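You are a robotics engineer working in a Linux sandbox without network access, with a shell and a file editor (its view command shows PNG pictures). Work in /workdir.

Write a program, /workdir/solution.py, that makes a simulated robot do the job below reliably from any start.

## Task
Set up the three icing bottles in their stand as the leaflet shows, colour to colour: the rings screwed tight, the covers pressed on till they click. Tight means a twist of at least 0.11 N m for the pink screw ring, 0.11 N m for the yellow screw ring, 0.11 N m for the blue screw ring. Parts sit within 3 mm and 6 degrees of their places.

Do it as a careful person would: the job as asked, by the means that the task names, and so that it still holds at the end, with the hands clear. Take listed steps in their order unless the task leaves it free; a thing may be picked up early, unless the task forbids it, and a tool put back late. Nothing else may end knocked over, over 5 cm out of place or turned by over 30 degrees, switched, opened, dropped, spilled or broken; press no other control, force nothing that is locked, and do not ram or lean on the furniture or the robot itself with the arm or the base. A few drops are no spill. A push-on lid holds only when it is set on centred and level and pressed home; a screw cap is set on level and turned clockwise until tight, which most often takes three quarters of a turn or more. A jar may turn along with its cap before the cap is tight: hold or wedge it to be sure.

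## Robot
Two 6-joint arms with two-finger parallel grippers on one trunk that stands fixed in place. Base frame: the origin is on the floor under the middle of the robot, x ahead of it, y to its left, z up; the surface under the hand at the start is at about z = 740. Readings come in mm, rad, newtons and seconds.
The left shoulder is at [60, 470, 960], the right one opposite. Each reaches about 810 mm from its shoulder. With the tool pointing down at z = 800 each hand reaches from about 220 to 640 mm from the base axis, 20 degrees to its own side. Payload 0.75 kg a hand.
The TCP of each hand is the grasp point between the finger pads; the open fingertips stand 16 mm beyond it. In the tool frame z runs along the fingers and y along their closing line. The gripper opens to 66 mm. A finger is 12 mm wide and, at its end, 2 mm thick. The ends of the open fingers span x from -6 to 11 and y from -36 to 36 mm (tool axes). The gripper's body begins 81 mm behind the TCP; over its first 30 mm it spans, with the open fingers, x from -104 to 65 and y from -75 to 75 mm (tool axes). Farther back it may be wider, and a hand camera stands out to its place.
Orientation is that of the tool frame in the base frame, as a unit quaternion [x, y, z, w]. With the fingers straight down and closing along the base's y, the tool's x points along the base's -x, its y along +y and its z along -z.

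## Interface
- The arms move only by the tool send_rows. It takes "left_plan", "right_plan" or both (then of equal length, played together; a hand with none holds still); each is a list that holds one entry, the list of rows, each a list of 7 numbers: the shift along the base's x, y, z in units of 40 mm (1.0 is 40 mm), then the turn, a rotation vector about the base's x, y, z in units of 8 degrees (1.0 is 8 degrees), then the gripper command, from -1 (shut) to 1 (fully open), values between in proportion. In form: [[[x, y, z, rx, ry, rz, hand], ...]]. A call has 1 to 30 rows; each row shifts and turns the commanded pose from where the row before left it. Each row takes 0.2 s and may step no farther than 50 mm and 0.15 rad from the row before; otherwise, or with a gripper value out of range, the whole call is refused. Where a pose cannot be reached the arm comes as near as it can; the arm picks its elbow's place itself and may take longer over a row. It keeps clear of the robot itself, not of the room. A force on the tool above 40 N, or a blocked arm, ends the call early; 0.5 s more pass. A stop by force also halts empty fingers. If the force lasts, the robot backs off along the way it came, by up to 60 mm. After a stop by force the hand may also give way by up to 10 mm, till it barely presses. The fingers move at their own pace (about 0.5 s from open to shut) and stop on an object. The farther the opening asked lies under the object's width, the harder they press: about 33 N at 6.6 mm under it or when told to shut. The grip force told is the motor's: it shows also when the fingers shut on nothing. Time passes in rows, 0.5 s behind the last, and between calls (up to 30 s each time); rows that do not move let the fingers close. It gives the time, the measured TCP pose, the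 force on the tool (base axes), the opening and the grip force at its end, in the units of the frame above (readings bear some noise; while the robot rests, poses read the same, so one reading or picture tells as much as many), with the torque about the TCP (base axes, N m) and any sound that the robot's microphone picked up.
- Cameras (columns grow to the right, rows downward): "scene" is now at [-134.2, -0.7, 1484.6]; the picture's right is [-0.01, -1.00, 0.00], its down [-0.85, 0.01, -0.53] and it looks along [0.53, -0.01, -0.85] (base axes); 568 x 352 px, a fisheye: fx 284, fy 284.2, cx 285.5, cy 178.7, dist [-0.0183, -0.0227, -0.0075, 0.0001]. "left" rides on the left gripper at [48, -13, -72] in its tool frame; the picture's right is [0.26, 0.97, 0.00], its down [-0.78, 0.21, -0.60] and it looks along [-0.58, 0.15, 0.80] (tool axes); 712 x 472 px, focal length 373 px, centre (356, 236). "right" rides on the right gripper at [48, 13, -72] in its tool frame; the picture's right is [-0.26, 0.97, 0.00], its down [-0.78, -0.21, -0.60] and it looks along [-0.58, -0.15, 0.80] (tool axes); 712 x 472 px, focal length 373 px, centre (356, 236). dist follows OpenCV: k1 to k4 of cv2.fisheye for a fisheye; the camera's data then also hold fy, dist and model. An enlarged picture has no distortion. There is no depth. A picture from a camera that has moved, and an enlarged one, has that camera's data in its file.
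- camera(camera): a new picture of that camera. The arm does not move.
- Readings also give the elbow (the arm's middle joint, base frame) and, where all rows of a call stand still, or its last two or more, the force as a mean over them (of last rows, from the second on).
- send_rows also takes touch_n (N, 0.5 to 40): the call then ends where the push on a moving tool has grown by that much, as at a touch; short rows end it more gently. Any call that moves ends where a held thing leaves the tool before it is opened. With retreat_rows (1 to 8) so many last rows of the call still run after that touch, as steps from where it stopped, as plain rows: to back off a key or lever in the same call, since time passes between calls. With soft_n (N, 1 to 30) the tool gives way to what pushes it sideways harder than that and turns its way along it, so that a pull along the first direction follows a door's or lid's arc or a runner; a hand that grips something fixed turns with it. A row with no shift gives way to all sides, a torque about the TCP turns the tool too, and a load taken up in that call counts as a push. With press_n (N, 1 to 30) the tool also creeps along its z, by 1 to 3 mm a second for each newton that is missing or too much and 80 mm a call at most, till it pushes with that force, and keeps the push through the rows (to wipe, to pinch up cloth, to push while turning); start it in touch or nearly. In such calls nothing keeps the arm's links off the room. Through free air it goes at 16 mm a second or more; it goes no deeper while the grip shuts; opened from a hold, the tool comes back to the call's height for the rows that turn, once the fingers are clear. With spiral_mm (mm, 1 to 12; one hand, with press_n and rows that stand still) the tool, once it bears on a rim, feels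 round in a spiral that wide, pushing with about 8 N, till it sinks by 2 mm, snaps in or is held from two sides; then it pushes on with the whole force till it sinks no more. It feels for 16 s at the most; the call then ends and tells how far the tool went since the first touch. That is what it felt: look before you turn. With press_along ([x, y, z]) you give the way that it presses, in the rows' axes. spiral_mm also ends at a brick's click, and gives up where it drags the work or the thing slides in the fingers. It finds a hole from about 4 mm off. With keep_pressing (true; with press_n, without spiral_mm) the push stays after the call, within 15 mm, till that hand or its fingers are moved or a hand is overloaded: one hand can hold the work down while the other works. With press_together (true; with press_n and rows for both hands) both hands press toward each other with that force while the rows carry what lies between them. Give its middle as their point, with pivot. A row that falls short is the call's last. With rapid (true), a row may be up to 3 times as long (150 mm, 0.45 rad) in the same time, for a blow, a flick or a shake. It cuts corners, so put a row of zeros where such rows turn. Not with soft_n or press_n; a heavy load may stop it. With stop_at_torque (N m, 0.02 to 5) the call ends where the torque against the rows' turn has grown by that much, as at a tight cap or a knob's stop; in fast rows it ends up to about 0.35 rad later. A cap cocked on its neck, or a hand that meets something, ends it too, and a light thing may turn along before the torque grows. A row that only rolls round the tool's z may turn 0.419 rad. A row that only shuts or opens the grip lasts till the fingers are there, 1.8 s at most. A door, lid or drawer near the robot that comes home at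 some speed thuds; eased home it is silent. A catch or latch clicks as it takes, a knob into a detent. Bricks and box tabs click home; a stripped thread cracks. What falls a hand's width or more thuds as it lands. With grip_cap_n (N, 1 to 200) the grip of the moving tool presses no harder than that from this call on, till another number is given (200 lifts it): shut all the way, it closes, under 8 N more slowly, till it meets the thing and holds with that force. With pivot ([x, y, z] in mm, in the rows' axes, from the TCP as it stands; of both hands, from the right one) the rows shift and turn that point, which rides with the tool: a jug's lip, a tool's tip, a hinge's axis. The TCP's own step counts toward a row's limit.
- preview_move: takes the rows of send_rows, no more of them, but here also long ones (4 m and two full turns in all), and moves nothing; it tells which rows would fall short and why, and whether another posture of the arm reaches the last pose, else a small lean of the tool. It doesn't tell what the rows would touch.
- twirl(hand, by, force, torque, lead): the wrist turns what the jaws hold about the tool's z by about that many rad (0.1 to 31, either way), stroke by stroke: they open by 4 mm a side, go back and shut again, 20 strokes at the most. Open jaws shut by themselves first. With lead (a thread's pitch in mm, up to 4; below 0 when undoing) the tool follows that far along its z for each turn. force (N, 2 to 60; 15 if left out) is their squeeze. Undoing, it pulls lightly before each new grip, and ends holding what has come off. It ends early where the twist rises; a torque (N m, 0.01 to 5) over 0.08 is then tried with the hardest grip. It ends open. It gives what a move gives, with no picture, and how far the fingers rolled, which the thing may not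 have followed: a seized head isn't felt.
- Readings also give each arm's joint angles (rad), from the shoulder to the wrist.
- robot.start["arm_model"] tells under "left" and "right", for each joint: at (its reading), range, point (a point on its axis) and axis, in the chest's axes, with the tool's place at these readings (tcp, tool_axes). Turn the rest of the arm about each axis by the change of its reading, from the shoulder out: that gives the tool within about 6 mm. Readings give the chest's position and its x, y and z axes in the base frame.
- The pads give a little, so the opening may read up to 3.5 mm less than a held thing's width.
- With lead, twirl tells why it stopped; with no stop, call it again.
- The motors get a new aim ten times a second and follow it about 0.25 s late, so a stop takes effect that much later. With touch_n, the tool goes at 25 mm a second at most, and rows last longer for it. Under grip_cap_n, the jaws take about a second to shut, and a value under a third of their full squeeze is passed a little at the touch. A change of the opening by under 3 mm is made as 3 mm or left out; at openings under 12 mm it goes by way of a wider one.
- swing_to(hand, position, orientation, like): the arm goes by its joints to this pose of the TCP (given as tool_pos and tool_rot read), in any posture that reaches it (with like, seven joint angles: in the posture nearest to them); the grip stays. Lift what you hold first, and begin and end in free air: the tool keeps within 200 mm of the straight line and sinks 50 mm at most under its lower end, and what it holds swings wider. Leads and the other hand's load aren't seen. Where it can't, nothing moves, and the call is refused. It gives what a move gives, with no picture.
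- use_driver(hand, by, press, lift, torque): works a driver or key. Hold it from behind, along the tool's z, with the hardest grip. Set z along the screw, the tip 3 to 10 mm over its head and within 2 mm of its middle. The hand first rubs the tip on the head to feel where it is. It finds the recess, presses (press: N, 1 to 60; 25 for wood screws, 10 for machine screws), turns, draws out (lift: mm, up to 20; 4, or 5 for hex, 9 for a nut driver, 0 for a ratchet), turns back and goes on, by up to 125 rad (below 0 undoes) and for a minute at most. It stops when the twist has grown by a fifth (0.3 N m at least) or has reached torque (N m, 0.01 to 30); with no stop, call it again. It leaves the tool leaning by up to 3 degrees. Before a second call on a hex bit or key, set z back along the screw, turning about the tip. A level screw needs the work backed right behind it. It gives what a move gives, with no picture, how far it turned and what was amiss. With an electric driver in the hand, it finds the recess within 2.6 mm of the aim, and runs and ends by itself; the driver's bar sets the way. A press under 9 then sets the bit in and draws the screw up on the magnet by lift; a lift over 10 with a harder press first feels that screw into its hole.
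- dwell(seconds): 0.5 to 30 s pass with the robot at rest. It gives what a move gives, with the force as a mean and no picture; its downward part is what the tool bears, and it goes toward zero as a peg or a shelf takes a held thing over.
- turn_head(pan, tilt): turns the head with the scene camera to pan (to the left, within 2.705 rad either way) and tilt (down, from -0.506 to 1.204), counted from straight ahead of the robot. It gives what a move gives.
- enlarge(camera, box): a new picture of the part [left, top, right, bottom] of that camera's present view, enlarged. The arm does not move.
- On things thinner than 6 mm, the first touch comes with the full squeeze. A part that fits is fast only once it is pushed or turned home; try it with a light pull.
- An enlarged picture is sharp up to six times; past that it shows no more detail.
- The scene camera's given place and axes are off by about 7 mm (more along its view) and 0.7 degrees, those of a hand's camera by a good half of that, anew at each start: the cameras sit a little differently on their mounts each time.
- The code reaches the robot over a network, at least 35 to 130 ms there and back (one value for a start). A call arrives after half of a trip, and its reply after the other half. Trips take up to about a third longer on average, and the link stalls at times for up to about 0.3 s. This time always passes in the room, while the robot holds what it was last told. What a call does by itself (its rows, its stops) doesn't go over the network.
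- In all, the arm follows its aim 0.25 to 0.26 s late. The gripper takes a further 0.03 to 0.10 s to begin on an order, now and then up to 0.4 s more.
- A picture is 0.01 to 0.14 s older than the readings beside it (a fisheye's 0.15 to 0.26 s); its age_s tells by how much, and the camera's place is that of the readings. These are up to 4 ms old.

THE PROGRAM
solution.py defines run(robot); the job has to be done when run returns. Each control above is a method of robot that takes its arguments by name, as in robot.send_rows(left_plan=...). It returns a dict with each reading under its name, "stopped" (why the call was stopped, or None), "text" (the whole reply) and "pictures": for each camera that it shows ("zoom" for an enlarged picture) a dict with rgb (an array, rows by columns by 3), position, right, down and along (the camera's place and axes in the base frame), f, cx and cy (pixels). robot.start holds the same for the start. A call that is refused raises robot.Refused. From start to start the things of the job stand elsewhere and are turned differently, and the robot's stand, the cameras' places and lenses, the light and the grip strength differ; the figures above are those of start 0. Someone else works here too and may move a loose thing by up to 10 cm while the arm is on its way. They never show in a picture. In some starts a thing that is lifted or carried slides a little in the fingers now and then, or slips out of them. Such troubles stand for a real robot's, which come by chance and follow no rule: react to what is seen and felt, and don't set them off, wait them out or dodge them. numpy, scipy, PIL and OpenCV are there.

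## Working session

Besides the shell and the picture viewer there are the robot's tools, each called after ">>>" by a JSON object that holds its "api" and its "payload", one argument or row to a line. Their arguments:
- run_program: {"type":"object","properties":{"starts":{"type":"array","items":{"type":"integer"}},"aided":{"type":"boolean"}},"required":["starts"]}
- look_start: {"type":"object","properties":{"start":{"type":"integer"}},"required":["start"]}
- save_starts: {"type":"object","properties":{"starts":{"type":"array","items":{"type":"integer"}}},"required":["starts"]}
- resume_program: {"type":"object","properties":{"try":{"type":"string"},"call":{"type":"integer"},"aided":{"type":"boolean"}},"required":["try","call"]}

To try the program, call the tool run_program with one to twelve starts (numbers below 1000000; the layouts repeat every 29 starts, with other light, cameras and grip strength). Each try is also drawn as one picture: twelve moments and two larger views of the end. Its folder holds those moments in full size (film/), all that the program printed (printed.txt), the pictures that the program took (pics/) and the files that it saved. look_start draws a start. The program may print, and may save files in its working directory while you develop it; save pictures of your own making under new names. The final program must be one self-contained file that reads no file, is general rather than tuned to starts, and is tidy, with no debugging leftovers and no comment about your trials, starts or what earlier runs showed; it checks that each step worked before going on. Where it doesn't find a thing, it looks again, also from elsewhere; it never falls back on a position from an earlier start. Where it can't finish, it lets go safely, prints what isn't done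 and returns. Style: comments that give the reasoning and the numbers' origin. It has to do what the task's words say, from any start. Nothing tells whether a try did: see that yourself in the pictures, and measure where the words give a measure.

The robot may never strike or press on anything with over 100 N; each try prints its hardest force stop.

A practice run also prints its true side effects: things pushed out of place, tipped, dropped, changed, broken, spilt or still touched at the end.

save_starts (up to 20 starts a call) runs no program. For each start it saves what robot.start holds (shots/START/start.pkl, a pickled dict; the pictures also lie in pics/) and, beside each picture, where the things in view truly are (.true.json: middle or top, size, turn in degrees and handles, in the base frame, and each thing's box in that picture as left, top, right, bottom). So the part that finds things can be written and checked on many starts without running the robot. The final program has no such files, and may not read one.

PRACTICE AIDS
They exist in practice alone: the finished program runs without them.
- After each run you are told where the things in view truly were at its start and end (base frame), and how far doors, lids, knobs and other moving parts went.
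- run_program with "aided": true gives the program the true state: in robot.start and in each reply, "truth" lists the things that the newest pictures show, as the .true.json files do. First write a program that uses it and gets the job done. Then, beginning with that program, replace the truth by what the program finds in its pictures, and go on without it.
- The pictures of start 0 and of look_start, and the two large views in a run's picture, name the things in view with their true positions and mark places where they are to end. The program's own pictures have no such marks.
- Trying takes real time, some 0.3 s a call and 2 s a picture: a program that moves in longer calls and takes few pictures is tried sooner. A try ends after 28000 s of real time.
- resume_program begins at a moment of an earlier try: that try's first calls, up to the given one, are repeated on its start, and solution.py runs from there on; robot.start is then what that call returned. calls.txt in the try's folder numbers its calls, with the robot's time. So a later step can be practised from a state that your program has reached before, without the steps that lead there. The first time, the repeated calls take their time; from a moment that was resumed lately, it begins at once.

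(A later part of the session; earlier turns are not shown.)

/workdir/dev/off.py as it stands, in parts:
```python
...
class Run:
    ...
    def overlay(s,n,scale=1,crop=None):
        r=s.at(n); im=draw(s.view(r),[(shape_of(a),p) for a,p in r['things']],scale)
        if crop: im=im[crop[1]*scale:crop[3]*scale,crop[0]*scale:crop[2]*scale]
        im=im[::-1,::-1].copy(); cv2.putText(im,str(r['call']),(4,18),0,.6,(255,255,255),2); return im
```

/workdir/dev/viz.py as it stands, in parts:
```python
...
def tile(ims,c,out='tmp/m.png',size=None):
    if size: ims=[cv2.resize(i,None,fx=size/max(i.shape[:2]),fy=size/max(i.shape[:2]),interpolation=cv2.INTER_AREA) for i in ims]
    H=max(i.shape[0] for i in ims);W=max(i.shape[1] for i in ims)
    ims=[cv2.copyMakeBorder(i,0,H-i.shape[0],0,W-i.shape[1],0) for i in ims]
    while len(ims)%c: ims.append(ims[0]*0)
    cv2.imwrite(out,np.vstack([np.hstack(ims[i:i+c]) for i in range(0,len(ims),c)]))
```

```bash
cd /workdir && cat src/p5_world.py src/p6_hands.py
```

```text
# ---------------------------------------------------------------- what is where

class World:
    """The robot's picture of the table, kept up to date by looking."""
    LOOSE = [40, 40, 0.2, 0.002, 0.002, 1.0]    # a thing that stands somewhere on a known level
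    HOLE = Shape([(0, 30), (7, 30)])            # the board around a coupler, which hides its foot
    AREA = ((250, 760), (-440, 640))            # the part of the table that the arms can work on

    def __init__(self, robot):
        self.robot, self.belief = robot, Belief()
        self.left, self.right = (Arm(robot, hand, self.belief) for hand in ('left', 'right'))
        self.stand = Thing('stand', STAND, WALNUT, levels=[TABLE])
        self.bottles = {c: Thing(c + ' bottle', BOTTLE, PALE[c], 50) for c in COLOURS}
        self.couplers = [Thing('coupler', COUPLER, WHITE, 19, [BOARD - 7, BOARD, TABLE]) for _ in COLOURS]
        self.nozzles = {c: Thing(m + ' nozzle', NOZZLES[m], METAL[m], 7.5) for c, m in NOZZLE_OF.items()}
        self.rings = {c: Thing(c + ' ring', RING, PLASTIC[c], 10) for c in COLOURS}
        self.covers = {c: Thing(c + ' cover', COVER, PLASTIC[c], 17) for c in COLOURS}
        self.things = [*self.covers.values(), *self.rings.values(), *self.bottles.values(),
                       *self.couplers, *self.nozzles.values(), self.stand]
        self.head = Head(robot, self.belief)

    def put(self, thing, pose, spread):
        thing.pose = pose
        self.belief.fade(thing, 0, spread)

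    def standing(self):
        return [thing for thing in self.things if thing.pose is not None and thing.holder is None]

    def around(self, thing):
        """All else that may hide the thing, as (shape, pose)."""
        others = [(other.shape, other.place()) for other in self.things
                  if other is not thing and other.pose is not None]
        if thing in self.couplers and thing.pose is not None and abs(thing.place()[2, 3] - thing.levels[0]) < 3:
            others.append((self.HOLE, thing.place()))
        return others

    def sight(self, camera, view, thing):
        """Matches the thing where it is believed to be, and learns from it. Gives the fit, or None."""
        view.eye = camera.eye()
        others, pose = self.around(thing), thing.place()
        links = {**camera.links(pose[:3, 3]), thing: np.eye(6)}
        if thing.holder:
            links = {camera.mount: links[camera.mount], thing: both(camera.tool()[:3, :3])}
        doubt = self.belief.doubt(links)
        reach = min(3 * np.sqrt(np.linalg.eigvalsh(doubt[:3, :3])[-1]) + 0.5, 35)
        if thing.holder:
            starts = [view.search(thing.shape, pose, reach, camera.tool()[:3, [0, 2]].T, others)]
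        elif reach > 15 and thing is not self.stand:
            starts = view.candidates(thing.shape, thing.paint, pose, reach, 2)
            starts = [view.search(thing.shape, start, 5, others=others) for start in starts]
        else:
            starts = [view.search(thing.shape, pose, reach, others=others)]
        freedom = 4 * doubt + variances([0.5, 0.5, 0.5, 0.005, 0.005, 0.01])
        fits = [view.fit(thing.shape, start, freedom, others, 3 if reach < 10 else 5) for start in starts]
        fit = max(fits, key=lambda fit: fit.support, default=None)
        if fit is None or fit.support < 0.6 or fit.length < 25 \
                or view.paint_share(thing.paint, thing.shape, fit.pose, others) < 0.4:
            return None
        miss, information = step_between(pose, fit.pose), self.trusted(view, thing, fit)
        fit.surprise = miss @ self.belief.weight(links, information) @ miss
        if fit.surprise > 30:
            return None
        self.belief.learn(links, miss, information)
        view.eye = camera.eye()
        return fit

    @staticmethod
    def trusted(view, thing, fit):
        """The fit's information, less what small errors of the shape and of the edges take from it."""
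        sight = apply(fit.pose, UP * thing.shape.height / 2) - view.eye[:3, 3]
        size = np.hypot(thing.shape.radius, thing.shape.height / 2)
        blur = 0.1 + 0.3 / view.scale_at(fit.pose[:3, 3])       # mm
        floor = variances([blur] * 3 + [2 * blur / size] * 3)
        floor[:3, :3] += np.outer(sight, sight) * (blur / size) ** 2
        return fit.information @ np.linalg.inv(np.eye(6) + floor @ fit.information)

    def in_view(self, view, thing, least=0.5):
        """Whether this share of the thing's lines is open to the camera."""
        pose = thing.place()
        middle = view.project(apply(pose, UP * thing.shape.height / 2))
        margin = thing.shape.radius * view.scale_at(pose[:3, 3])
        if np.any(middle < -margin) or np.any(middle > view.size + margin):
            return False
        whole = thing.shape.lengths[thing.shape.lines_seen_from(apply(inverse(pose), view.eye[:3, 3]))].sum()
        return view.lines(thing.shape, pose, self.around(thing))[3].sum() > min(least * whole, 150)

    def look(self, arm):
        """Takes a hand picture and learns from all that it shows. Gives the view and the fits."""
        view, fits = arm.view(), {}
        for _ in range(2):      # what was missed at first may be found once the rest has set the camera right
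            for thing in [thing for thing in self.things if thing.holder is arm] + self.standing():
                if fits.get(thing) is None and self.in_view(view, thing, 0.3):
                    fits[thing] = self.sight(arm, view, thing)
            if not any(fits.values()):
                break
        return view, fits

    # ---- the scene camera

    def find(self, view, thing, pose, reach, count=12):
        """Fits of the thing within reach of the pose, best first, each with its merit."""
        others = self.around(thing)
        found = []
        for start in view.candidates(thing.shape, thing.paint, pose, reach, count):
            middle = apply(start, UP * thing.shape.height / 2)
            if any(other.shape.holds(apply(inverse(other.pose), middle), 5)
                   for other in self.standing() if other not in (thing, self.stand)):
                continue
            if thing in self.couplers and abs(pose[2, 3] - thing.levels[0]) < 1:
                others = self.around(thing) + [(self.HOLE, start)]
            for yaw in [0] if thing.round else np.radians([-30, 0, 30]):
                guess = view.search(thing.shape, start @ upright((0, 0, 0), yaw), 5, others=others)
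                fit = view.fit(thing.shape, guess, variances([6, 6, 6, 0.01, 0.01, 0.2]), others, 3)
                fit.merit = fit.support * view.paint_share(thing.paint, thing.shape, fit.pose, others)
                fit.level = pose[2, 3]
                found.append(fit)
        return sorted(found, key=lambda fit: -fit.merit)

    def find_stand(self, view, middle, reach):
        """The stand's pose from its three dots, or None."""
        dots = [[fit.pose[:3, 3] for fit in
                 self.find(view, Thing('dot', DOT, PLASTIC[c]), upright((*middle, TABLE + 40)), reach)
                 if fit.merit > 0.6] for c in COLOURS]
        for pink, yellow, blue in itertools.product(*dots):
            along = (blue - pink)[:2]
            if abs(np.linalg.norm(along) - 160) < 10 and np.linalg.norm((pink + blue - 2 * yellow)[:2]) < 12:
                return upright((*yellow[:2], TABLE), np.arctan2(along[1], along[0])) @ upright((0, -DOT_Y, 0))
        return None

    def survey(self, things):
        """Looks for these things all over the table. Gives those that were not found."""
        view = self.head.view(self.AREA)
        middle, reach = np.mean(self.AREA, axis=1), np.ptp(self.AREA, axis=1) / 2
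        for thing in things:
            thing.pose = None
        for thing in sorted(things, key=lambda thing: thing is not self.stand):
            view.eye = self.head.eye()
            if thing is self.stand:
                pose = self.find_stand(view, middle, reach)
                if pose is not None:
                    self.put(thing, pose, [3, 3, 0.2, 0.002, 0.002, 0.03])
            else:
                fits = self.find(view, thing, upright((*middle, thing.levels[0])), reach, 24 if thing.paint in (WHITE, METAL['silver']) else 8)
                if fits and fits[0].merit > 0.55:
                    pose = fits[0].pose
                    sight = pose[:3, 3] - view.eye[:3, 3]
                    place = pose[:3, 3] + sight * (fits[0].level - pose[2, 3]) / sight[2]
                    self.put(thing, upright(place, yaw_of(pose)), [3, 3, 0.2, 0.002, 0.002, 0.1])
            if thing.pose is not None:
                self.believe_anew(view, thing)
        return [thing for thing in things if thing.pose is None]

    def believe_anew(self, view, thing):
        """Ties a thing that the scene camera has just found to that camera's errors."""
        self.put(thing, thing.pose, self.LOOSE)
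        fit = view.fit(thing.shape, thing.pose, variances([6, 6, 6, 0.01, 0.01, 0.1]), self.around(thing), 4)
        links = {**self.head.links(thing.pose[:3, 3]), thing: np.eye(6)}
        self.belief.learn(links, step_between(thing.pose, fit.pose), self.trusted(view, thing, fit))

    # ---- calibration

    def gauge_fingers(self, arm):
        """Finds how the camera sits on the hand, from the fingers at two openings over the bare table."""
        for opening in (42, 66):
            arm.grip(opening)
            view, fingers = arm.view(masked=False), Fingers(arm.opening)
            if arm.grey is None:
                arm.grey = np.median(view.smooth[:100].reshape(-1, 3), axis=0)
            tool = arm.tool()
            links = {arm.mount: arm.links(tool[:3, 3])[arm.mount]}
            start = view.search(fingers, tool, 8, view.eye[:3, :2].T)
            fit = view.fit(fingers, start, 4 * self.belief.doubt(links), width=10)
            fit = view.fit(fingers, fit.pose, 4 * self.belief.doubt(links))
            if fit.support > 0.6:
                floor = variances([0.2, 0.2, 0.3, 0.003, 0.003, 0.003])
                self.belief.learn(links, step_between(tool, fit.pose),
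                                  fit.information @ np.linalg.inv(np.eye(6) + floor @ fit.information))

    def viewpoint(self, arm, point, distance, swing, tilt):
        """A tool pose that shows the point clear of the fingers, or None.

        `swing` turns the hand away from the line from the shoulder.
        """
        sight = unit(arm.mount.pose[:3, :3] @ (0, -0.22, 1))
        for more in np.radians([0, 10, 20, 30]):
            axes = pointing(arm.chain.bearing(point) + swing, tilt + more)
            pose = frame(axes, point - axes @ (arm.mount.pose[:3, 3] + distance * sight))
            if arm.chain.posture(pose) is not None:
                return pose
        return None

    def calibrate(self, arm, groups):
        """Looks at groups of things from several sides, which shows the errors of the joints."""
        for group, views in groups:
            middle = np.mean([apply(thing.pose, UP * thing.shape.height / 2) for thing in group], axis=0)
            for distance, swing, tilt in views:
                pose = self.viewpoint(arm, middle, distance, np.radians(swing), np.radians(tilt))
                if pose is not None and pose[2, 3] > TABLE + 135:
                    arm.travel(pose, TABLE + 160)
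                    self.look(arm)


class Head:
    """The scene camera, turned to the table once and then left so."""
    TILE = 76       # px of the fisheye; enlarged about 7 times, a tile shows all the detail there is

    def __init__(self, robot, belief):
        self.robot = robot
        robot.turn_head(pan=0.0, tilt=0.85)
        self.lens = robot.camera(camera='scene')['pictures']['scene']
        self.given = given_eye(self.lens)
        self.place = Placed(self.given)
        belief.fade(self.place, 0, [7, 7, 8, 0.01, 0.01, 0.01])     # the task's 7 mm and 0.7 degrees

    def eye(self):
        return self.place.pose

    def links(self, point):
        return {self.place: -carry(self.eye()[:3, 3], point)}

    def view(self, area):
        """A sharp picture of this part of the table, ((x0, x1), (y0, y1)), and of what stands on it."""
        lens = self.lens
        points = np.array(list(itertools.product(*np.linspace(*np.transpose(area), 5).T, (TABLE, TABLE + 100))))
        matrix = np.array([[lens['f'], 0, lens['cx']], [0, lens['fy'], lens['cy']], [0, 0, 1.0]])
        pixels = cv2.fisheye.projectPoints(apply(inverse(self.eye()), points)[None], np.zeros(3), np.zeros(3),
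                                           matrix, np.array(lens['dist'], float))[0][0]
        low, high = pixels.min(axis=0), pixels.max(axis=0)
        counts = np.ceil((high - low) / self.TILE).astype(int)
        lefts, tops = ((low + high)[k] / 2 + self.TILE * (np.arange(counts[k]) - counts[k] / 2) for k in (0, 1))
        zooms = [self.robot.enlarge(camera='scene', box=[int(left - 3), int(top - 3), int(left + self.TILE + 3),
                                                         int(top + self.TILE + 3)])['pictures']['zoom']
                 for left in lefts for top in tops]
        view = View(stitched(zooms, 1800), self.eye())
        front = list(itertools.product(range(260, 400, 20), range(-300, 400, 40), [TABLE]))
        view.grey = np.median(sampled(view.smooth, view.project(np.array(front))), axis=0)
        return view


# ---------------------------------------------------------------- taking and setting down

PINCH = np.array([3.0, 0, 12])      # the middle of the pads' ends, in the tool frame


def hand_points(opening):
    """Points on the outside of the fingers, the camera and the gripper's body, in the tool frame."""
    wedge = np.reshape(Fingers(opening).sides(Fingers.WEDGE), (2, 2, 4, 3))
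    along = [tip + (root - tip) * share for tip, root in wedge for share in np.linspace(0, 1, 9)]
    camera = itertools.product((30, 55, 80), (-35, 0, 35), (-52,))
    body = itertools.product(np.linspace(-104, 65, 7), np.linspace(-75, 75, 7), (-81,))
    return np.vstack([*along, *Fingers(opening).sides(Fingers.KNUCKLE), list(camera), list(body)])


class Handler:
    """One arm at work on the things."""
    ROOM = 22       # mm by which the fingers open wider than the part

    def __init__(self, world, arm):
        self.world, self.arm = world, arm

    # ---- planning

    def is_clear(self, tool, thing, opening):
        points = apply(tool, hand_points(opening))
        return points[:, 2].min() > TABLE + 1 and not any(
            other.shape.holds(apply(inverse(other.pose), points), 1.0).any()
            for other in self.world.standing() if other is not thing)

    def grasp_at(self, thing, pose, tilt, opening):
        """The handiest tool pose with this tilt that holds the thing at the pose, and its cost."""
        chain = self.arm.chain
        bearing = chain.bearing(pose[:3, 3])
        swings = np.radians(np.arange(-90, 91, 15)) if thing.round \
            else wrap(yaw_of(pose) + np.arange(4) * np.pi / 2 - bearing)
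        for swing in sorted(swings, key=abs):
            axes = pointing(bearing + swing, tilt)
            tool = frame(axes, apply(pose, UP * thing.waist) - axes @ PINCH)
            above = shifted(tool, UP * 50)
            if all(chain.posture(p) is not None for p in (tool, above)) and self.is_clear(tool, thing, opening):
                return tool, np.degrees(abs(swing)) / 10 + max(chain.stretch(above) - 565, 0) / 2
        return None, np.inf

    def plan(self, thing, seat):
        """Where to take the thing so that the same hold also brings it upright to the seat."""
        plans = []
        for tilt in range(0, 45, 4):
            tool, cost = self.grasp_at(thing, thing.pose, np.radians(tilt), thing.width() + self.ROOM)
            cost += self.grasp_at(thing, seat, np.radians(tilt), thing.width() + 10)[1] + tilt
            plans.append((cost, tool))
        cost, tool = min(plans, key=lambda plan: plan[0])
        if cost == np.inf:
            raise Trouble(f'the {self.arm.hand} hand finds no way to take the {thing.name}')
        return tool

    def cruise(self):
        """A height of the TCP at which the hand and its load pass over everything."""
        tops = [thing.pose[2, 3] + thing.shape.height for thing in self.world.standing()]
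        return max(tops) + 20 + max([20] + [thing.waist + 14 for thing in self.world.things
                                            if thing.holder is self.arm])

    # ---- taking

    def pick(self, thing, seat):
        world, arm = self.world, self.arm
        arm.asked_opening = min(thing.width() + self.ROOM, 66)
        tool = self.plan(thing, seat)
        hover = UP * (thing.shape.height - thing.waist + 18)
        arm.travel(shifted(tool, hover), self.cruise())
        world.belief.fade(thing, 1, [2, 2, 0, 0, 0, 0.05])
        if not world.look(arm)[1].get(thing):
            raise Trouble(f'the {thing.name} is not where it was')
        tool = self.plan(thing, seat)
        arm.settle(shifted(tool, hover), PINCH, 1.5)
        arm.slide(tool, 8)
        arm.settle(tool, PINCH, 0.7)
        world.look(arm)
        arm.grip(0)
        if abs(arm.opening + 1 - thing.width()) > 4:
            raise Trouble(f'the fingers have missed the {thing.name}')
        held = inverse(arm.tool()) @ thing.pose
        held[1, 3] -= apply(held, UP * thing.waist)[1]
        thing.holder = arm
        world.put(thing, held, [0.7, 0.4, 0.7, 0.02, 0.02, 0.02])
        arm.slide(shifted(arm.tool(), UP * 35), 8)
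        if not world.look(arm)[1].get(thing):
            raise Trouble(f'the {thing.name} is not in the hand')

    # ---- setting down

    def tool_for(self, thing, seat):
        """The tool pose that brings the held thing to the seat."""
        tilt = np.arccos(abs(thing.pose[2, 2]))
        wish = self.grasp_at(thing, seat, tilt, thing.width() + 10)[0]
        if wish is None:
            raise Trouble(f'the {self.arm.hand} hand finds no way to set the {thing.name} in its place')
        yaw = yaw_of(wish @ thing.pose)
        if not thing.round:
            yaw += wrap(yaw_of(seat) - yaw, np.pi / 2)
        return upright(seat[:3, 3], yaw) @ inverse(thing.pose)

    def release(self, thing):
        arm = self.arm
        pose, thing.holder = thing.place(), None
        self.world.put(thing, pose, [0.7, 0.7, 1.5, 0.02, 0.02, 0.03])
        arm.grip(min(thing.width() + 12, 66))
        arm.slide(shifted(arm.tool(), UP * (thing.shape.height - thing.waist + 15)), 8)
```

```bash
cd /workdir && cat mk.sh dev/dbg.py dev/setup.py dev/e8.py dev/e9.py dev/ed.py dev/off.py dev/viz.py
```

```text
#!/bin/sh
# builds a development solution.py: sources + hooks + the given experiment files
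cat src/p[0-9]*.py dev/dbg.py "$@" > solution.py && python3 -m py_compile solution.py


# ======================= development hooks
import pickle, time, traceback
np.set_printoptions(precision=2,suppress=True,linewidth=170)
class Rec:
    """records all calls, for offline replay"""
    def __init__(s,robot):
        s.r=robot; s.start=robot.start; s.Refused=robot.Refused; s.calls=[]; s.last=robot.start; s.truth={}
    def __getattr__(s,name):
        def f(**k):
            r=getattr(s.r,name)(**k); c=dict(r)
            c['pictures']={n:{**{a:b for a,b in p.items() if a!='rgb'},'png':cv2.imencode('.png',p['rgb'],[cv2.IMWRITE_PNG_COMPRESSION,1])[1].tobytes()} for n,p in r.get('pictures',{}).items()}
            s.calls.append((name,k,c))
            if 'clock' in r: s.last=r
            for t in r.get('truth') or []: s.truth[t['name']]=t
            return r
        return f
    def save(s): pickle.dump((s.start,s.calls),open('calls.pkl','wb'))
LOG=open('log.txt','w'); REC=None; VIEWS=[]
def log(*a): print(f'[{len(REC.calls)} {REC.last["clock"]:.0f}s]',*a,file=LOG,flush=True)
def snap(w,view,extra=()):
    VIEWS.append(dict(call=len(REC.calls),eye=view.eye.copy(),free=cv2.imencode('.png',view.free)[1].tobytes(),grey=view.grey,held=[t.name for t in w.things if t.holder],things=[(t.name,t.place().copy()) for t in w.things if t.pose is not None]+list(extra)))
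_sight=World.sight
def sight(self,camera,view,thing,*a,**k):
    p0=thing.place().copy(); f=_sight(self,camera,view,thing,*a,**k)
    log('   sight',thing.name,'HELD' if thing.holder else '','NONE' if f is None else f'sup {f.support:.2f} len {f.length:.0f} chi {f.surprise:.1f} miss {step_between(p0,f.pose)[:3]} {np.degrees(step_between(p0,f.pose)[3:])} -> {thing.pose[:3,3]}')
    return f
World.sight=sight
_look=World.look
def look(self,arm,*a,**k):
    r=_look(self,arm,*a,**k); snap(self,r[0])
    log('look',arm.hand,arm.tool()[:3,3],'off',np.degrees(arm.offsets.value),'play',arm.play.value*1000,'mount',step_between(arm.given_mount,arm.mount.pose)[:3],np.degrees(step_between(arm.given_mount,arm.mount.pose)[3:]))
    return r
World.look=look
_follow=Arm.follow
def follow(self,path):
    _follow(self,path); r=self.reply; e=step_between(self.chain.pose(path[-1]),self.tool())
    log(' move',self.hand[0],len(path),'at',self.tool()[:3,3].round(1),'err',e[:3].round(1),'dq',np.round((self.true_joints()-path[-1])*1000).astype(int),'F',r[self.hand+'_force'],'op',self.opening,r.get('sound',''))
_home=Arm.home_in
def home_in(self,point,target):
    n=len(REC.calls); e0=apply(self.tool(),point)-target; _home(self,point,target); log(' home',e0.round(1),'->',(apply(self.tool(),point)-target).round(1),len(REC.calls)-n,'calls')
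Arm.home_in=home_in
_feel=Arm.feel_down
def feel_down(self,depth,force):
    p=self.tool()[:3,3]; r=_feel(self,depth,force); log(' feel',round(depth,1),force,r,'moved',(self.tool()[:3,3]-p).round(1),'F',self.reply[self.hand+'_force'],self.reply.get('sound','')); return r
Arm.feel_down=feel_down
Arm.follow=follow
def run(robot):
    global REC
    REC=Rec(robot)
    try: main(REC)
    except Exception as e: log(traceback.format_exc()); print('EXC',repr(e))
    finally: REC.save(); pickle.dump(VIEWS,open('views.pkl','wb'))
import io
class _P(pickle.Pickler):
    def persistent_id(s,o):
        if isinstance(o,Rec): return ('rec',)
        if isinstance(o,type) and globals().get(o.__name__) is o and o.__module__==World.__module__: return ('g',o.__name__)
        if isinstance(o,Shape):
            for k,v in globals().items():
                if v is o and k.isupper(): return ('g',k)
            for k,v in NOZZLES.items():
                if v is o: return ('n',k)
class _U(pickle.Unpickler):
    def persistent_load(s,p): return REC if p[0]=='rec' else globals()[p[1]] if p[0]=='g' else NOZZLES[p[1]]
BASE=[0]
def ckpt(o,tag=''):
    n=BASE[0]+len(REC.calls); _P(open(f'ck{n}.pkl','wb')).dump(o); log('CHECKPOINT',n,tag)
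def restore(run,n):
    BASE[0]=n; return _U(open(f'/workdir/runs/{run}/ck{n}.pkl','rb')).load()
def truth(*names):
    for t in REC.calls[-1][2].get('truth') or []:
        if any(n in t['name'] for n in names): log('   TRUTH',t['name'],t['centre'],'yaw',t['yaw'],'tilt',t['tilt'],t['foot_top_z'],{k:v for k,v in t.items() if k not in('name','centre','yaw','tilt','foot_top_z','size','box')} or '')
_grip=Arm.grip
def grip(self,o,**k):
    r=_grip(self,o,**k); log(' grip',o,'->',self.opening,r[self.hand+'_grip_force'],'F',r[self.hand+'_force'],'at',self.tool()[:3,3],r['stopped'] or '',r.get('sound','')); return r
Arm.grip=grip
def show(arm,tag=''):
    r=arm.reply; h=arm.hand; t=[l for l in r['text'].split('\n') if not l.startswith(('left','right','clock','chest','head','truth'))]
    log(tag,'at',arm.tool()[:3,3],'F',r[h+'_force'],'M',r[h+'_moment'],'op',arm.opening,r['stopped'] or '',t or '')
def park(arm):
    side=np.sign(arm.chain.shoulder[1]); arm.travel(frame(pointing(0,0),(320,side*500,980)),980)
def setup(robot):
    w=World(robot)
    for arm in(w.left,w.right):
        side=np.sign(arm.chain.shoulder[1]); p=np.array([330,side*230,960])
        arm.travel(frame(pointing(side*-np.pi/2,0),p),960); w.gauge_fingers(arm); log('mount',step_between(arm.given_mount,arm.mount.pose)[:3],arm.grey)
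        park(arm)
    t=time.process_time(); miss=w.survey(w.things); log('missing',[m.name for m in miss],time.process_time()-t)
    for t in w.standing(): log(t.name,t.pose[:3,3],np.degrees(yaw_of(t.pose)).round(1))
    w.calibrate(w.left,[(list(w.bottles.values()),[(260,0,10),(230,45,0),(230,-45,5)]),(w.couplers,[(220,0,0)]),([w.stand],[(280,0,10),(250,55,10),(220,-30,15)])])
    park(w.left)
    w.calibrate(w.right,[(list(w.rings.values()),[(280,0,10),(240,50,0),(240,-50,10),(220,0,25)]),([w.stand],[(330,0,25)]),(list(w.nozzles.values()),[(220,-20,0)])])
    park(w.right)
    for t in w.standing(): log(t.name,t.pose[:3,3],np.degrees(yaw_of(t.pose)).round(1))
    return w
def insert(h,thing,seat_of,entry,targets,tag):
    w,arm=h.world,h.arm
    tool=h.tool_for(thing,seat_of()); back=unit(tool[:3,0]*(1,1,0))
    arm.travel(shifted(tool,UP*(entry+14)+back*28),h.cruise())
    for t in targets: w.belief.fade(t,1,[.7,.7,.1,0,0,.002])
    w.belief.fade(thing,1,[.3,.1,.3,.005,.01,.005])
    w.look(arm); truth(*tag)
    tool=h.tool_for(thing,seat_of()); foot=thing.pose[:3,3]
    arm.slide(shifted(tool,UP*(entry+14)),10); arm.slide(shifted(tool,UP*(entry+5)),5)
    w.look(arm); tool=h.tool_for(thing,seat_of()); foot=thing.pose[:3,3]
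    arm.settle(shifted(tool,UP*(entry+4)),foot,0.4); w.look(arm); truth(*tag); log('held',thing.pose[:3,3],'at',thing.place()[:3,3],'seat',seat_of()[:3,3]); ckpt(w,'above '+thing.name)
    for z in (entry-4,0,-5,-10):
        arm.slide(shifted(tool,UP*z),3); log('   foot z',thing.place()[:3,3]-seat_of()[:3,3])
    w.look(arm); truth(*tag)
    arm.slide(shifted(arm.tool(),UP*0.1),3)
    h.release(thing); w.look(arm); truth(*tag); log('now',thing.pose[:3,3])
def main(robot):
    w=setup(robot); ckpt(w,'setup'); h=Handler(w,w.left)
    for c in COLOURS:
        b=w.bottles[c]; seat=lambda: w.stand.pose@upright((POCKET_X[c],0,15))
        h.pick(b,seat()); truth(c+' icing'); log('held',b.pose[:3,3])
        insert(h,b,seat,25,[w.stand],[c+' icing','stand']); ckpt(w,'placed '+b.name)
    for c,t in zip(COLOURS,w.couplers):
        b=w.bottles[c]; seat=lambda: upright(apply(b.pose,UP*72))
        h.pick(t,seat()); truth('coupler'); log('held',t.pose[:3,3])
        insert(h,t,seat,10,[b],[c+' icing','coupler']); ckpt(w,'placed coupler')
def main(robot):
    w=World(robot); rng=np.random.default_rng(1); out=[]
    for arm,side in ((w.left,1),(w.right,-1)):
      for i in range(8):
        p=np.array([rng.uniform(440,560),rng.uniform(150,400),920]) if side>0 else np.array([rng.uniform(320,360),rng.uniform(-140,20),900])
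        pose=frame(pointing(arm.chain.bearing(p)+rng.uniform(-.4,.4),rng.uniform(0,.2)),p)
        if arm.chain.posture(pose) is None: continue
        pt=np.array([3,0,35.]); tg=apply(pose,pt)-UP*9
        arm.travel(shifted(pose,UP*20+unit(pose[:3,0]*(1,1,0))*28),940); arm.slide(shifted(pose,UP*20)); arm.slide(shifted(pose,UP*9),3); e0=apply(arm.tool(),pt)-tg
        n=len(REC.calls); arm.home_in(pt,tg); n=len(REC.calls)-n
        R=turn(-UP*arm.chain.bearing(p)); e=R@(apply(arm.tool(),pt)-tg)
        s=arm.feel_down(3,4); e2=R@(apply(arm.tool(),pt)-tg);  s2=arm.feel_down(20,4); e3=R@(apply(arm.tool(),pt)-tg)
        out.append(np.r_[R@e0[:3],n,e,s,e2,s2,e3]); log('RESULT',out[-1].round(1))
      park(arm)
    out=np.array(out); log(np.sqrt((out**2).mean(0)),'\n',np.abs(out).max(0))
def sub(f,a,b,n=1):
    f=f if '/' in f else __import__('glob').glob(f'src/{f}*.py')[0]
    s=open(f).read(); assert s.count(a)>=1,(f,a); assert n!=1 or s.count(a)==1,('many',f,a); open(f,'w').write(s.replace(a,b))
def between(f,a,b,new):
    """replace from a up to (not including) b; b=None: to the end"""
    f=f if '/' in f else __import__('glob').glob(f'src/{f}*.py')[0]
    s=open(f).read(); i=s.index(a); j=len(s) if b is None else s.index(b,i+1); open(f,'w').write(s[:i]+new+s[j:])
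import glob,sys,time,copy
for f in sorted(glob.glob('src/p[0-9]*.py'))+['dev/viz.py','dev/shapes.py']: exec(compile(open(f).read(),f,'exec'))
def unpng(p):
    p=dict(p); p['rgb']=cv2.imdecode(np.frombuffer(p.pop('png'),np.uint8),1); return p
def shape_of(n):
    k=n.split()[-1]
    return NOZZLES[n.split()[0]] if k=='nozzle' else dict(stand=STAND,bottle=BOTTLE,coupler=COUPLER,ring=RING,cover=COVER,dot=DOT)[k]
def kind(n): return n.split()[0] if n.endswith('nozzle') else n.split()[-1]
class Run:
    def __init__(s,d):
        s.d=d=d if '/' in d else 'runs/'+d; s.start,s.calls=pickle.load(open(d+'/calls.pkl','rb')); s.views=pickle.load(open(d+'/views.pkl','rb'))
    def pic(s,n):
        while not s.calls[n-1][2]['pictures']: n-=1
        return unpng(list(s.calls[n-1][2]['pictures'].values())[0])
    def view(s,r):
        v=View(s.pic(r['call']),r['eye'],r.get('grey')); v.free=cv2.imdecode(np.frombuffer(r['free'],np.uint8),0); return v
    def at(s,n): return min(s.views,key=lambda r:abs(r['call']-n))
    def overlay(s,n,scale=1,crop=None):
        r=s.at(n); im=draw(s.view(r),[(shape_of(a),p) for a,p in r['things']],scale)
        if crop: im=im[crop[1]*scale:crop[3]*scale,crop[0]*scale:crop[2]*scale]
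        im=im[::-1,::-1].copy(); cv2.putText(im,str(r['call']),(4,18),0,.6,(255,255,255),2); return im
import pickle
np.set_printoptions(precision=2,suppress=True,linewidth=170)
def draw(v,items,scale=1,im=None,others=(),gamma=.8):
    if im is None:
        im=cv2.resize((255*(v.rgb[...,::-1]/255.)**gamma).astype(np.uint8),None,fx=scale,fy=scale,interpolation=cv2.INTER_CUBIC)
        m=cv2.resize(v.free,im.shape[1::-1],interpolation=0)==0; im[m]=im[m]//2+np.array([50,0,0],np.uint8)
    for k,(sh,pose) in enumerate(items):
        pts,px,n,l=v.lines(sh,pose,[o for j,o in enumerate(items) if j!=k and hasattr(o[0],'holds')]+list(others))
        if not len(px): continue
        miss,clear=v.nearest_edges(px,n,1.2)
        for p,m,c in zip(px,miss,clear):
            cv2.circle(im,tuple(np.rint(((p+.5)*scale-.5)*16).astype(int)),14,(0,255,0) if abs(m)<1.5 and c>.4 else (0,0,255),-1,cv2.LINE_AA,4)
    return im
def tile(ims,c,out='tmp/m.png',size=None):
    if size: ims=[cv2.resize(i,None,fx=size/max(i.shape[:2]),fy=size/max(i.shape[:2]),interpolation=cv2.INTER_AREA) for i in ims]
    H=max(i.shape[0] for i in ims);W=max(i.shape[1] for i in ims)
    ims=[cv2.copyMakeBorder(i,0,H-i.shape[0],0,W-i.shape[1],0) for i in ims]
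    while len(ims)%c: ims.append(ims[0]*0)
    cv2.imwrite(out,np.vstack([np.hstack(ims[i:i+c]) for i in range(0,len(ims),c)]))
```

View /workdir/start0/pics/000_scene.png

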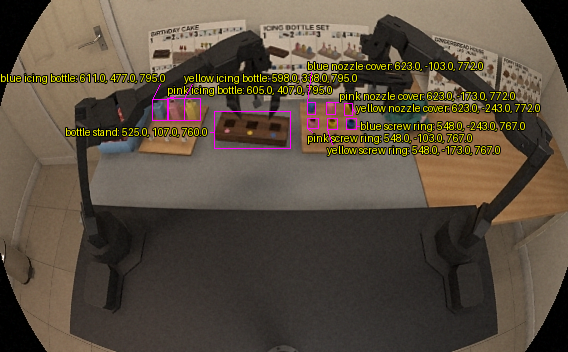

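```bash
cd /workdir && grep -n -E "^\[(6[0-9]|7[0-9]|8[0-3]) " runs/011_start0/log.txt | cut -c1-220 | head -50; cat > tmp/a.py <<'E'
exec(open('dev/off.py').read())
r=Run('011_start0')
tile([r.overlay(n) for n in (63,66,73,78)],2,size=600)
E
python3 tmp/a.py
```

```text
153:[60 98s]  move left 5 at [607.77 407.78 848.26] err [ 0.56 -0.22 -2.16] dq [ 0  7 -6  1  1 -4] w [ 2 23  3  3  3  3] F [-0.7, -0.1, -3.3] op 35.2   
154:[61 98s]    sight pink bottle HELD sup 0.81 len 326 chi 0.4 miss [-0.38 -0.01  0.16] [-0.12  0.18  0.5 ] -> [ 2.75  0.17 61.26]
155:[61 98s]    sight yellow bottle  sup 0.70 len 131 chi 0.2 miss [-0.15  0.13  0.11] [0.13 0.05 0.21] -> [598.23 337.94 753.98]
156:[61 98s]    sight blue bottle  sup 0.87 len 236 chi 0.4 miss [-0.12 -0.04 -0.04] [-0.33  0.09  0.06] -> [611.79 477.29 753.97]
157:[61 98s] look left [607.7  407.28 848.35] off [ 0.62  0.12 -0.16 -1.7   0.11 -1.71] play [-0.1  -0.06 -0.05 -0.68  0.   -0.09] mount [-2.82  1.89  1.22] [-0.42 -0.49  0.45]
158:[61 98s]    TRUTH pink icing bottle [605.0, 407.0, 828.0] yaw -96.0 tilt 0 [787.0, 869.0] 
159:[61 98s] held [ 2.74  0.17 61.26]
160:[62 102s]  move left 17 at [512.48 191.59 856.16] err [1.87 2.12 0.86] dq [  2   2  -6 -20   6   5] w [ 2 23  3  3  3  3] F [1.5, -0.9, 0.8] op 35.2   
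161:[63 102s]    sight pink bottle HELD sup 0.81 len 328 chi 0.1 miss [-0.13 -0.06  0.07] [-0.05  0.07 -0.09] -> [ 2.82  0.14 61.23]
162:[63 102s]    sight stand  NONE
163:[63 102s]    sight stand  NONE
164:[63 102s] look left [511.89 191.24 855.21] off [ 0.62  0.12 -0.16 -1.7   0.11 -1.71] play [-0.01 -0.01 -0.01 -0.08  0.   -0.01] mount [-2.82  1.89  1.22] [-0.42 -0.49  0.45]
165:[63 102s]    TRUTH bottle stand [525.0, 107.0, 760.0] yaw -98.0 tilt 0 [740.0, 780.0] 
166:[63 102s]    TRUTH pink icing bottle [510.0, 192.0, 835.0] yaw -98.0 tilt 1 [794.0, 876.0] 
167:[64 104s]  move left 3 at [535.48 186.72 852.16] err [-2.91  1.   -3.13] dq [ 1 -5 19  0 -8  9] w [ 2 23  3  3  3  3] F [-8.2, 4.9, -0.8] op 35.2   
168:[65 104s]  move left 2 at [539.91 186.27 846.83] err [1.53 0.55 0.55] dq [ -3   5 -11   3   7  -5] w [ 2 23  3  3  4  3] F [-6.8, 2.6, -0.9] op 35.2   
169:[66 104s]    sight pink bottle HELD sup 0.82 len 328 chi 0.1 miss [-0.1  -0.02  0.04] [-0.02  0.08  0.05] -> [ 2.85  0.13 61.22]
170:[66 104s]    sight stand  NONE
171:[66 104s]    sight stand  NONE
172:[66 104s] look left [539.84 185.83 846.35] off [ 0.62  0.12 -0.16 -1.7   0.11 -1.71] play [-0.   -0.   -0.   -0.03  0.   -0.  ] mount [-2.82  1.89  1.22] [-0.42 -0.49  0.45]
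173:[67 106s]  move left 1 at [540.47 185.51 846.39] err [ 1.8  -0.13  1.11] dq [-2  0 -3  2 -4 -3] w [ 2 23  3  3  4  3] F [-0.7, -0.3, -0.3] op 35.2   
174:[68 106s]  move left 1 at [538.22 185.02 844.74] err [-0.43 -0.62 -0.51] dq [ 1  1  1  0 -1  0] w [ 2 23  3  3  5  3] F [2.2, -0.6, -0.1] op 35.2   
175:[69 107s]  move left 1 at [538.68 186.18 846.17] err [0.05 0.6  0.96] dq [-1  2 -7  0  9 -2] w [ 2 23  3  3  5  3] F [-8.2, 4.4, -1.4] op 35.2   
176:[70 108s]  move left 1 at [539.78 185.91 845.56] err [1.06 0.37 0.25] dq [ 0  1 -3 -4  0 -2] w [ 2 23  3  3  5  3] F [0.4, 1.0, 1.2] op 35.2   
177:[71 109s]  move left 1 at [538.54 185.27 841.52] err [-0.19 -0.19 -3.69] dq [  0   1  10   1 -14  -2] w [ 2 23  3  3  5  3] F [3.5, -1.7, 0.5] op 35.2   
178:[72 110s]  move left 1 at [537.79 185.09 845.98] err [-0.67 -0.59  0.74] dq [ 1  1 -5  2  7 -1] w [ 2 24  3  3  5  3] F [7.4, -4.0, -2.9] op 35.2   
179:[73 110s]    sight pink bottle HELD sup 0.82 len 328 chi 0.0 miss [-0.05 -0.01 -0.01] [-0.01  0.04  0.06] -> [ 2.87  0.13 61.23]
180:[73 110s]    sight stand  NONE
181:[73 110s]    sight stand  NONE
182:[73 110s] look left [538.02 184.56 846.74] off [ 0.62  0.12 -0.16 -1.7   0.11 -1.71] play [-0.   -0.   -0.   -0.02  0.   -0.  ] mount [-2.82  1.89  1.22] [-0.42 -0.49  0.45]
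183:[73 110s]    TRUTH bottle stand [525.0, 107.0, 760.0] yaw -98.0 tilt 0 [740.0, 780.0] 
184:[73 110s]    TRUTH pink icing bottle [536.0, 185.0, 826.0] yaw -98.0 tilt 0 [785.0, 868.0] 
185:[73 110s] held [ 2.87  0.13 61.23] at [535.51 184.83 785.5 ] seat [536.09 186.08 755.03]
186:[73 110s] CHECKPOINT 73 above pink bottle
187:[74 112s]  move left 4 at [539.42 185.87 838.78] err [1.02 0.15 1.5 ] dq [-2 -2 -1  3 -1 -4] w [ 2 24  3  3  4  3] F [0.0, -0.7, 4.0] op 35.2   
188:[74 112s]    foot z [ 1.15 -0.11 22.49]
189:[75 114s]  move left 8 at [537.92 186.24 815.47] err [-0.47  0.52 -0.81] dq [  1  -5  13  -4 -12  -2] w [ 2 24  3  3  4  3] F [1.9, -0.4, 5.9] op 35.2   
190:[75 114s]    foot z [-0.15  0.59 -0.83]
191:[76 115s]  move left 2 at [538.22 186.5  815.39] err [-0.17  0.78  4.11] dq [ -1 -12   9   0  -2  -2] w [ 2 24  3  2  4  3] F [-8.6, 5.2, 8.2] op 35.2   
192:[76 115s]    foot z [ 0.04  0.62 -0.91]
193:[77 116s]  move left 4 at [538.92 186.14 815.24] err [0.53 0.42 8.96] dq [ -1 -14  -5   0  16  -2] w [ 2 24  3  2  4  3] F [-11.9, 7.1, 18.3] op 35.2   
194:[77 116s]    foot z [ 0.63  0.33 -1.05]
195:[78 116s]    sight pink bottle HELD sup 0.78 len 251 chi 1.6 miss [-0.39 -0.    0.17] [ 0.02  0.36 -0.22] -> [ 2.93  0.12 61.2 ]
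196:[78 116s]    sight stand  NONE
197:[78 116s]    sight stand  NONE
198:[78 116s] look left [538.81 185.81 814.89] off [ 0.62  0.12 -0.16 -1.7   0.12 -1.71] play [-0.   -0.   -0.   -0.01  0.   -0.  ] mount [-2.82  1.89  1.23] [-0.42 -0.5   0.45]
199:[78 116s]    TRUTH bottle stand [525.0, 107.0, 760.0] yaw -98.0 tilt 0 [740.0, 780.0] 
200:[78 116s]    TRUTH pink icing bottle [536.0, 186.0, 795.0] yaw -98.0 tilt 0 [754.0, 836.0] 
201:[79 118s]  move left 1 at [538.91 186.06 815.24] err [0.1  0.24 0.25] dq [ 0  0  0 -1  0 -1] w [ 2 24  3  2  4  3] F [-11.7, 7.1, 19.9] op 35.2   
202:[80 118s]  grip 48.0 -> 48.2 0.0 F [1.5, 0.2, 1.6] at [539.46 185.05 802.18]  
```

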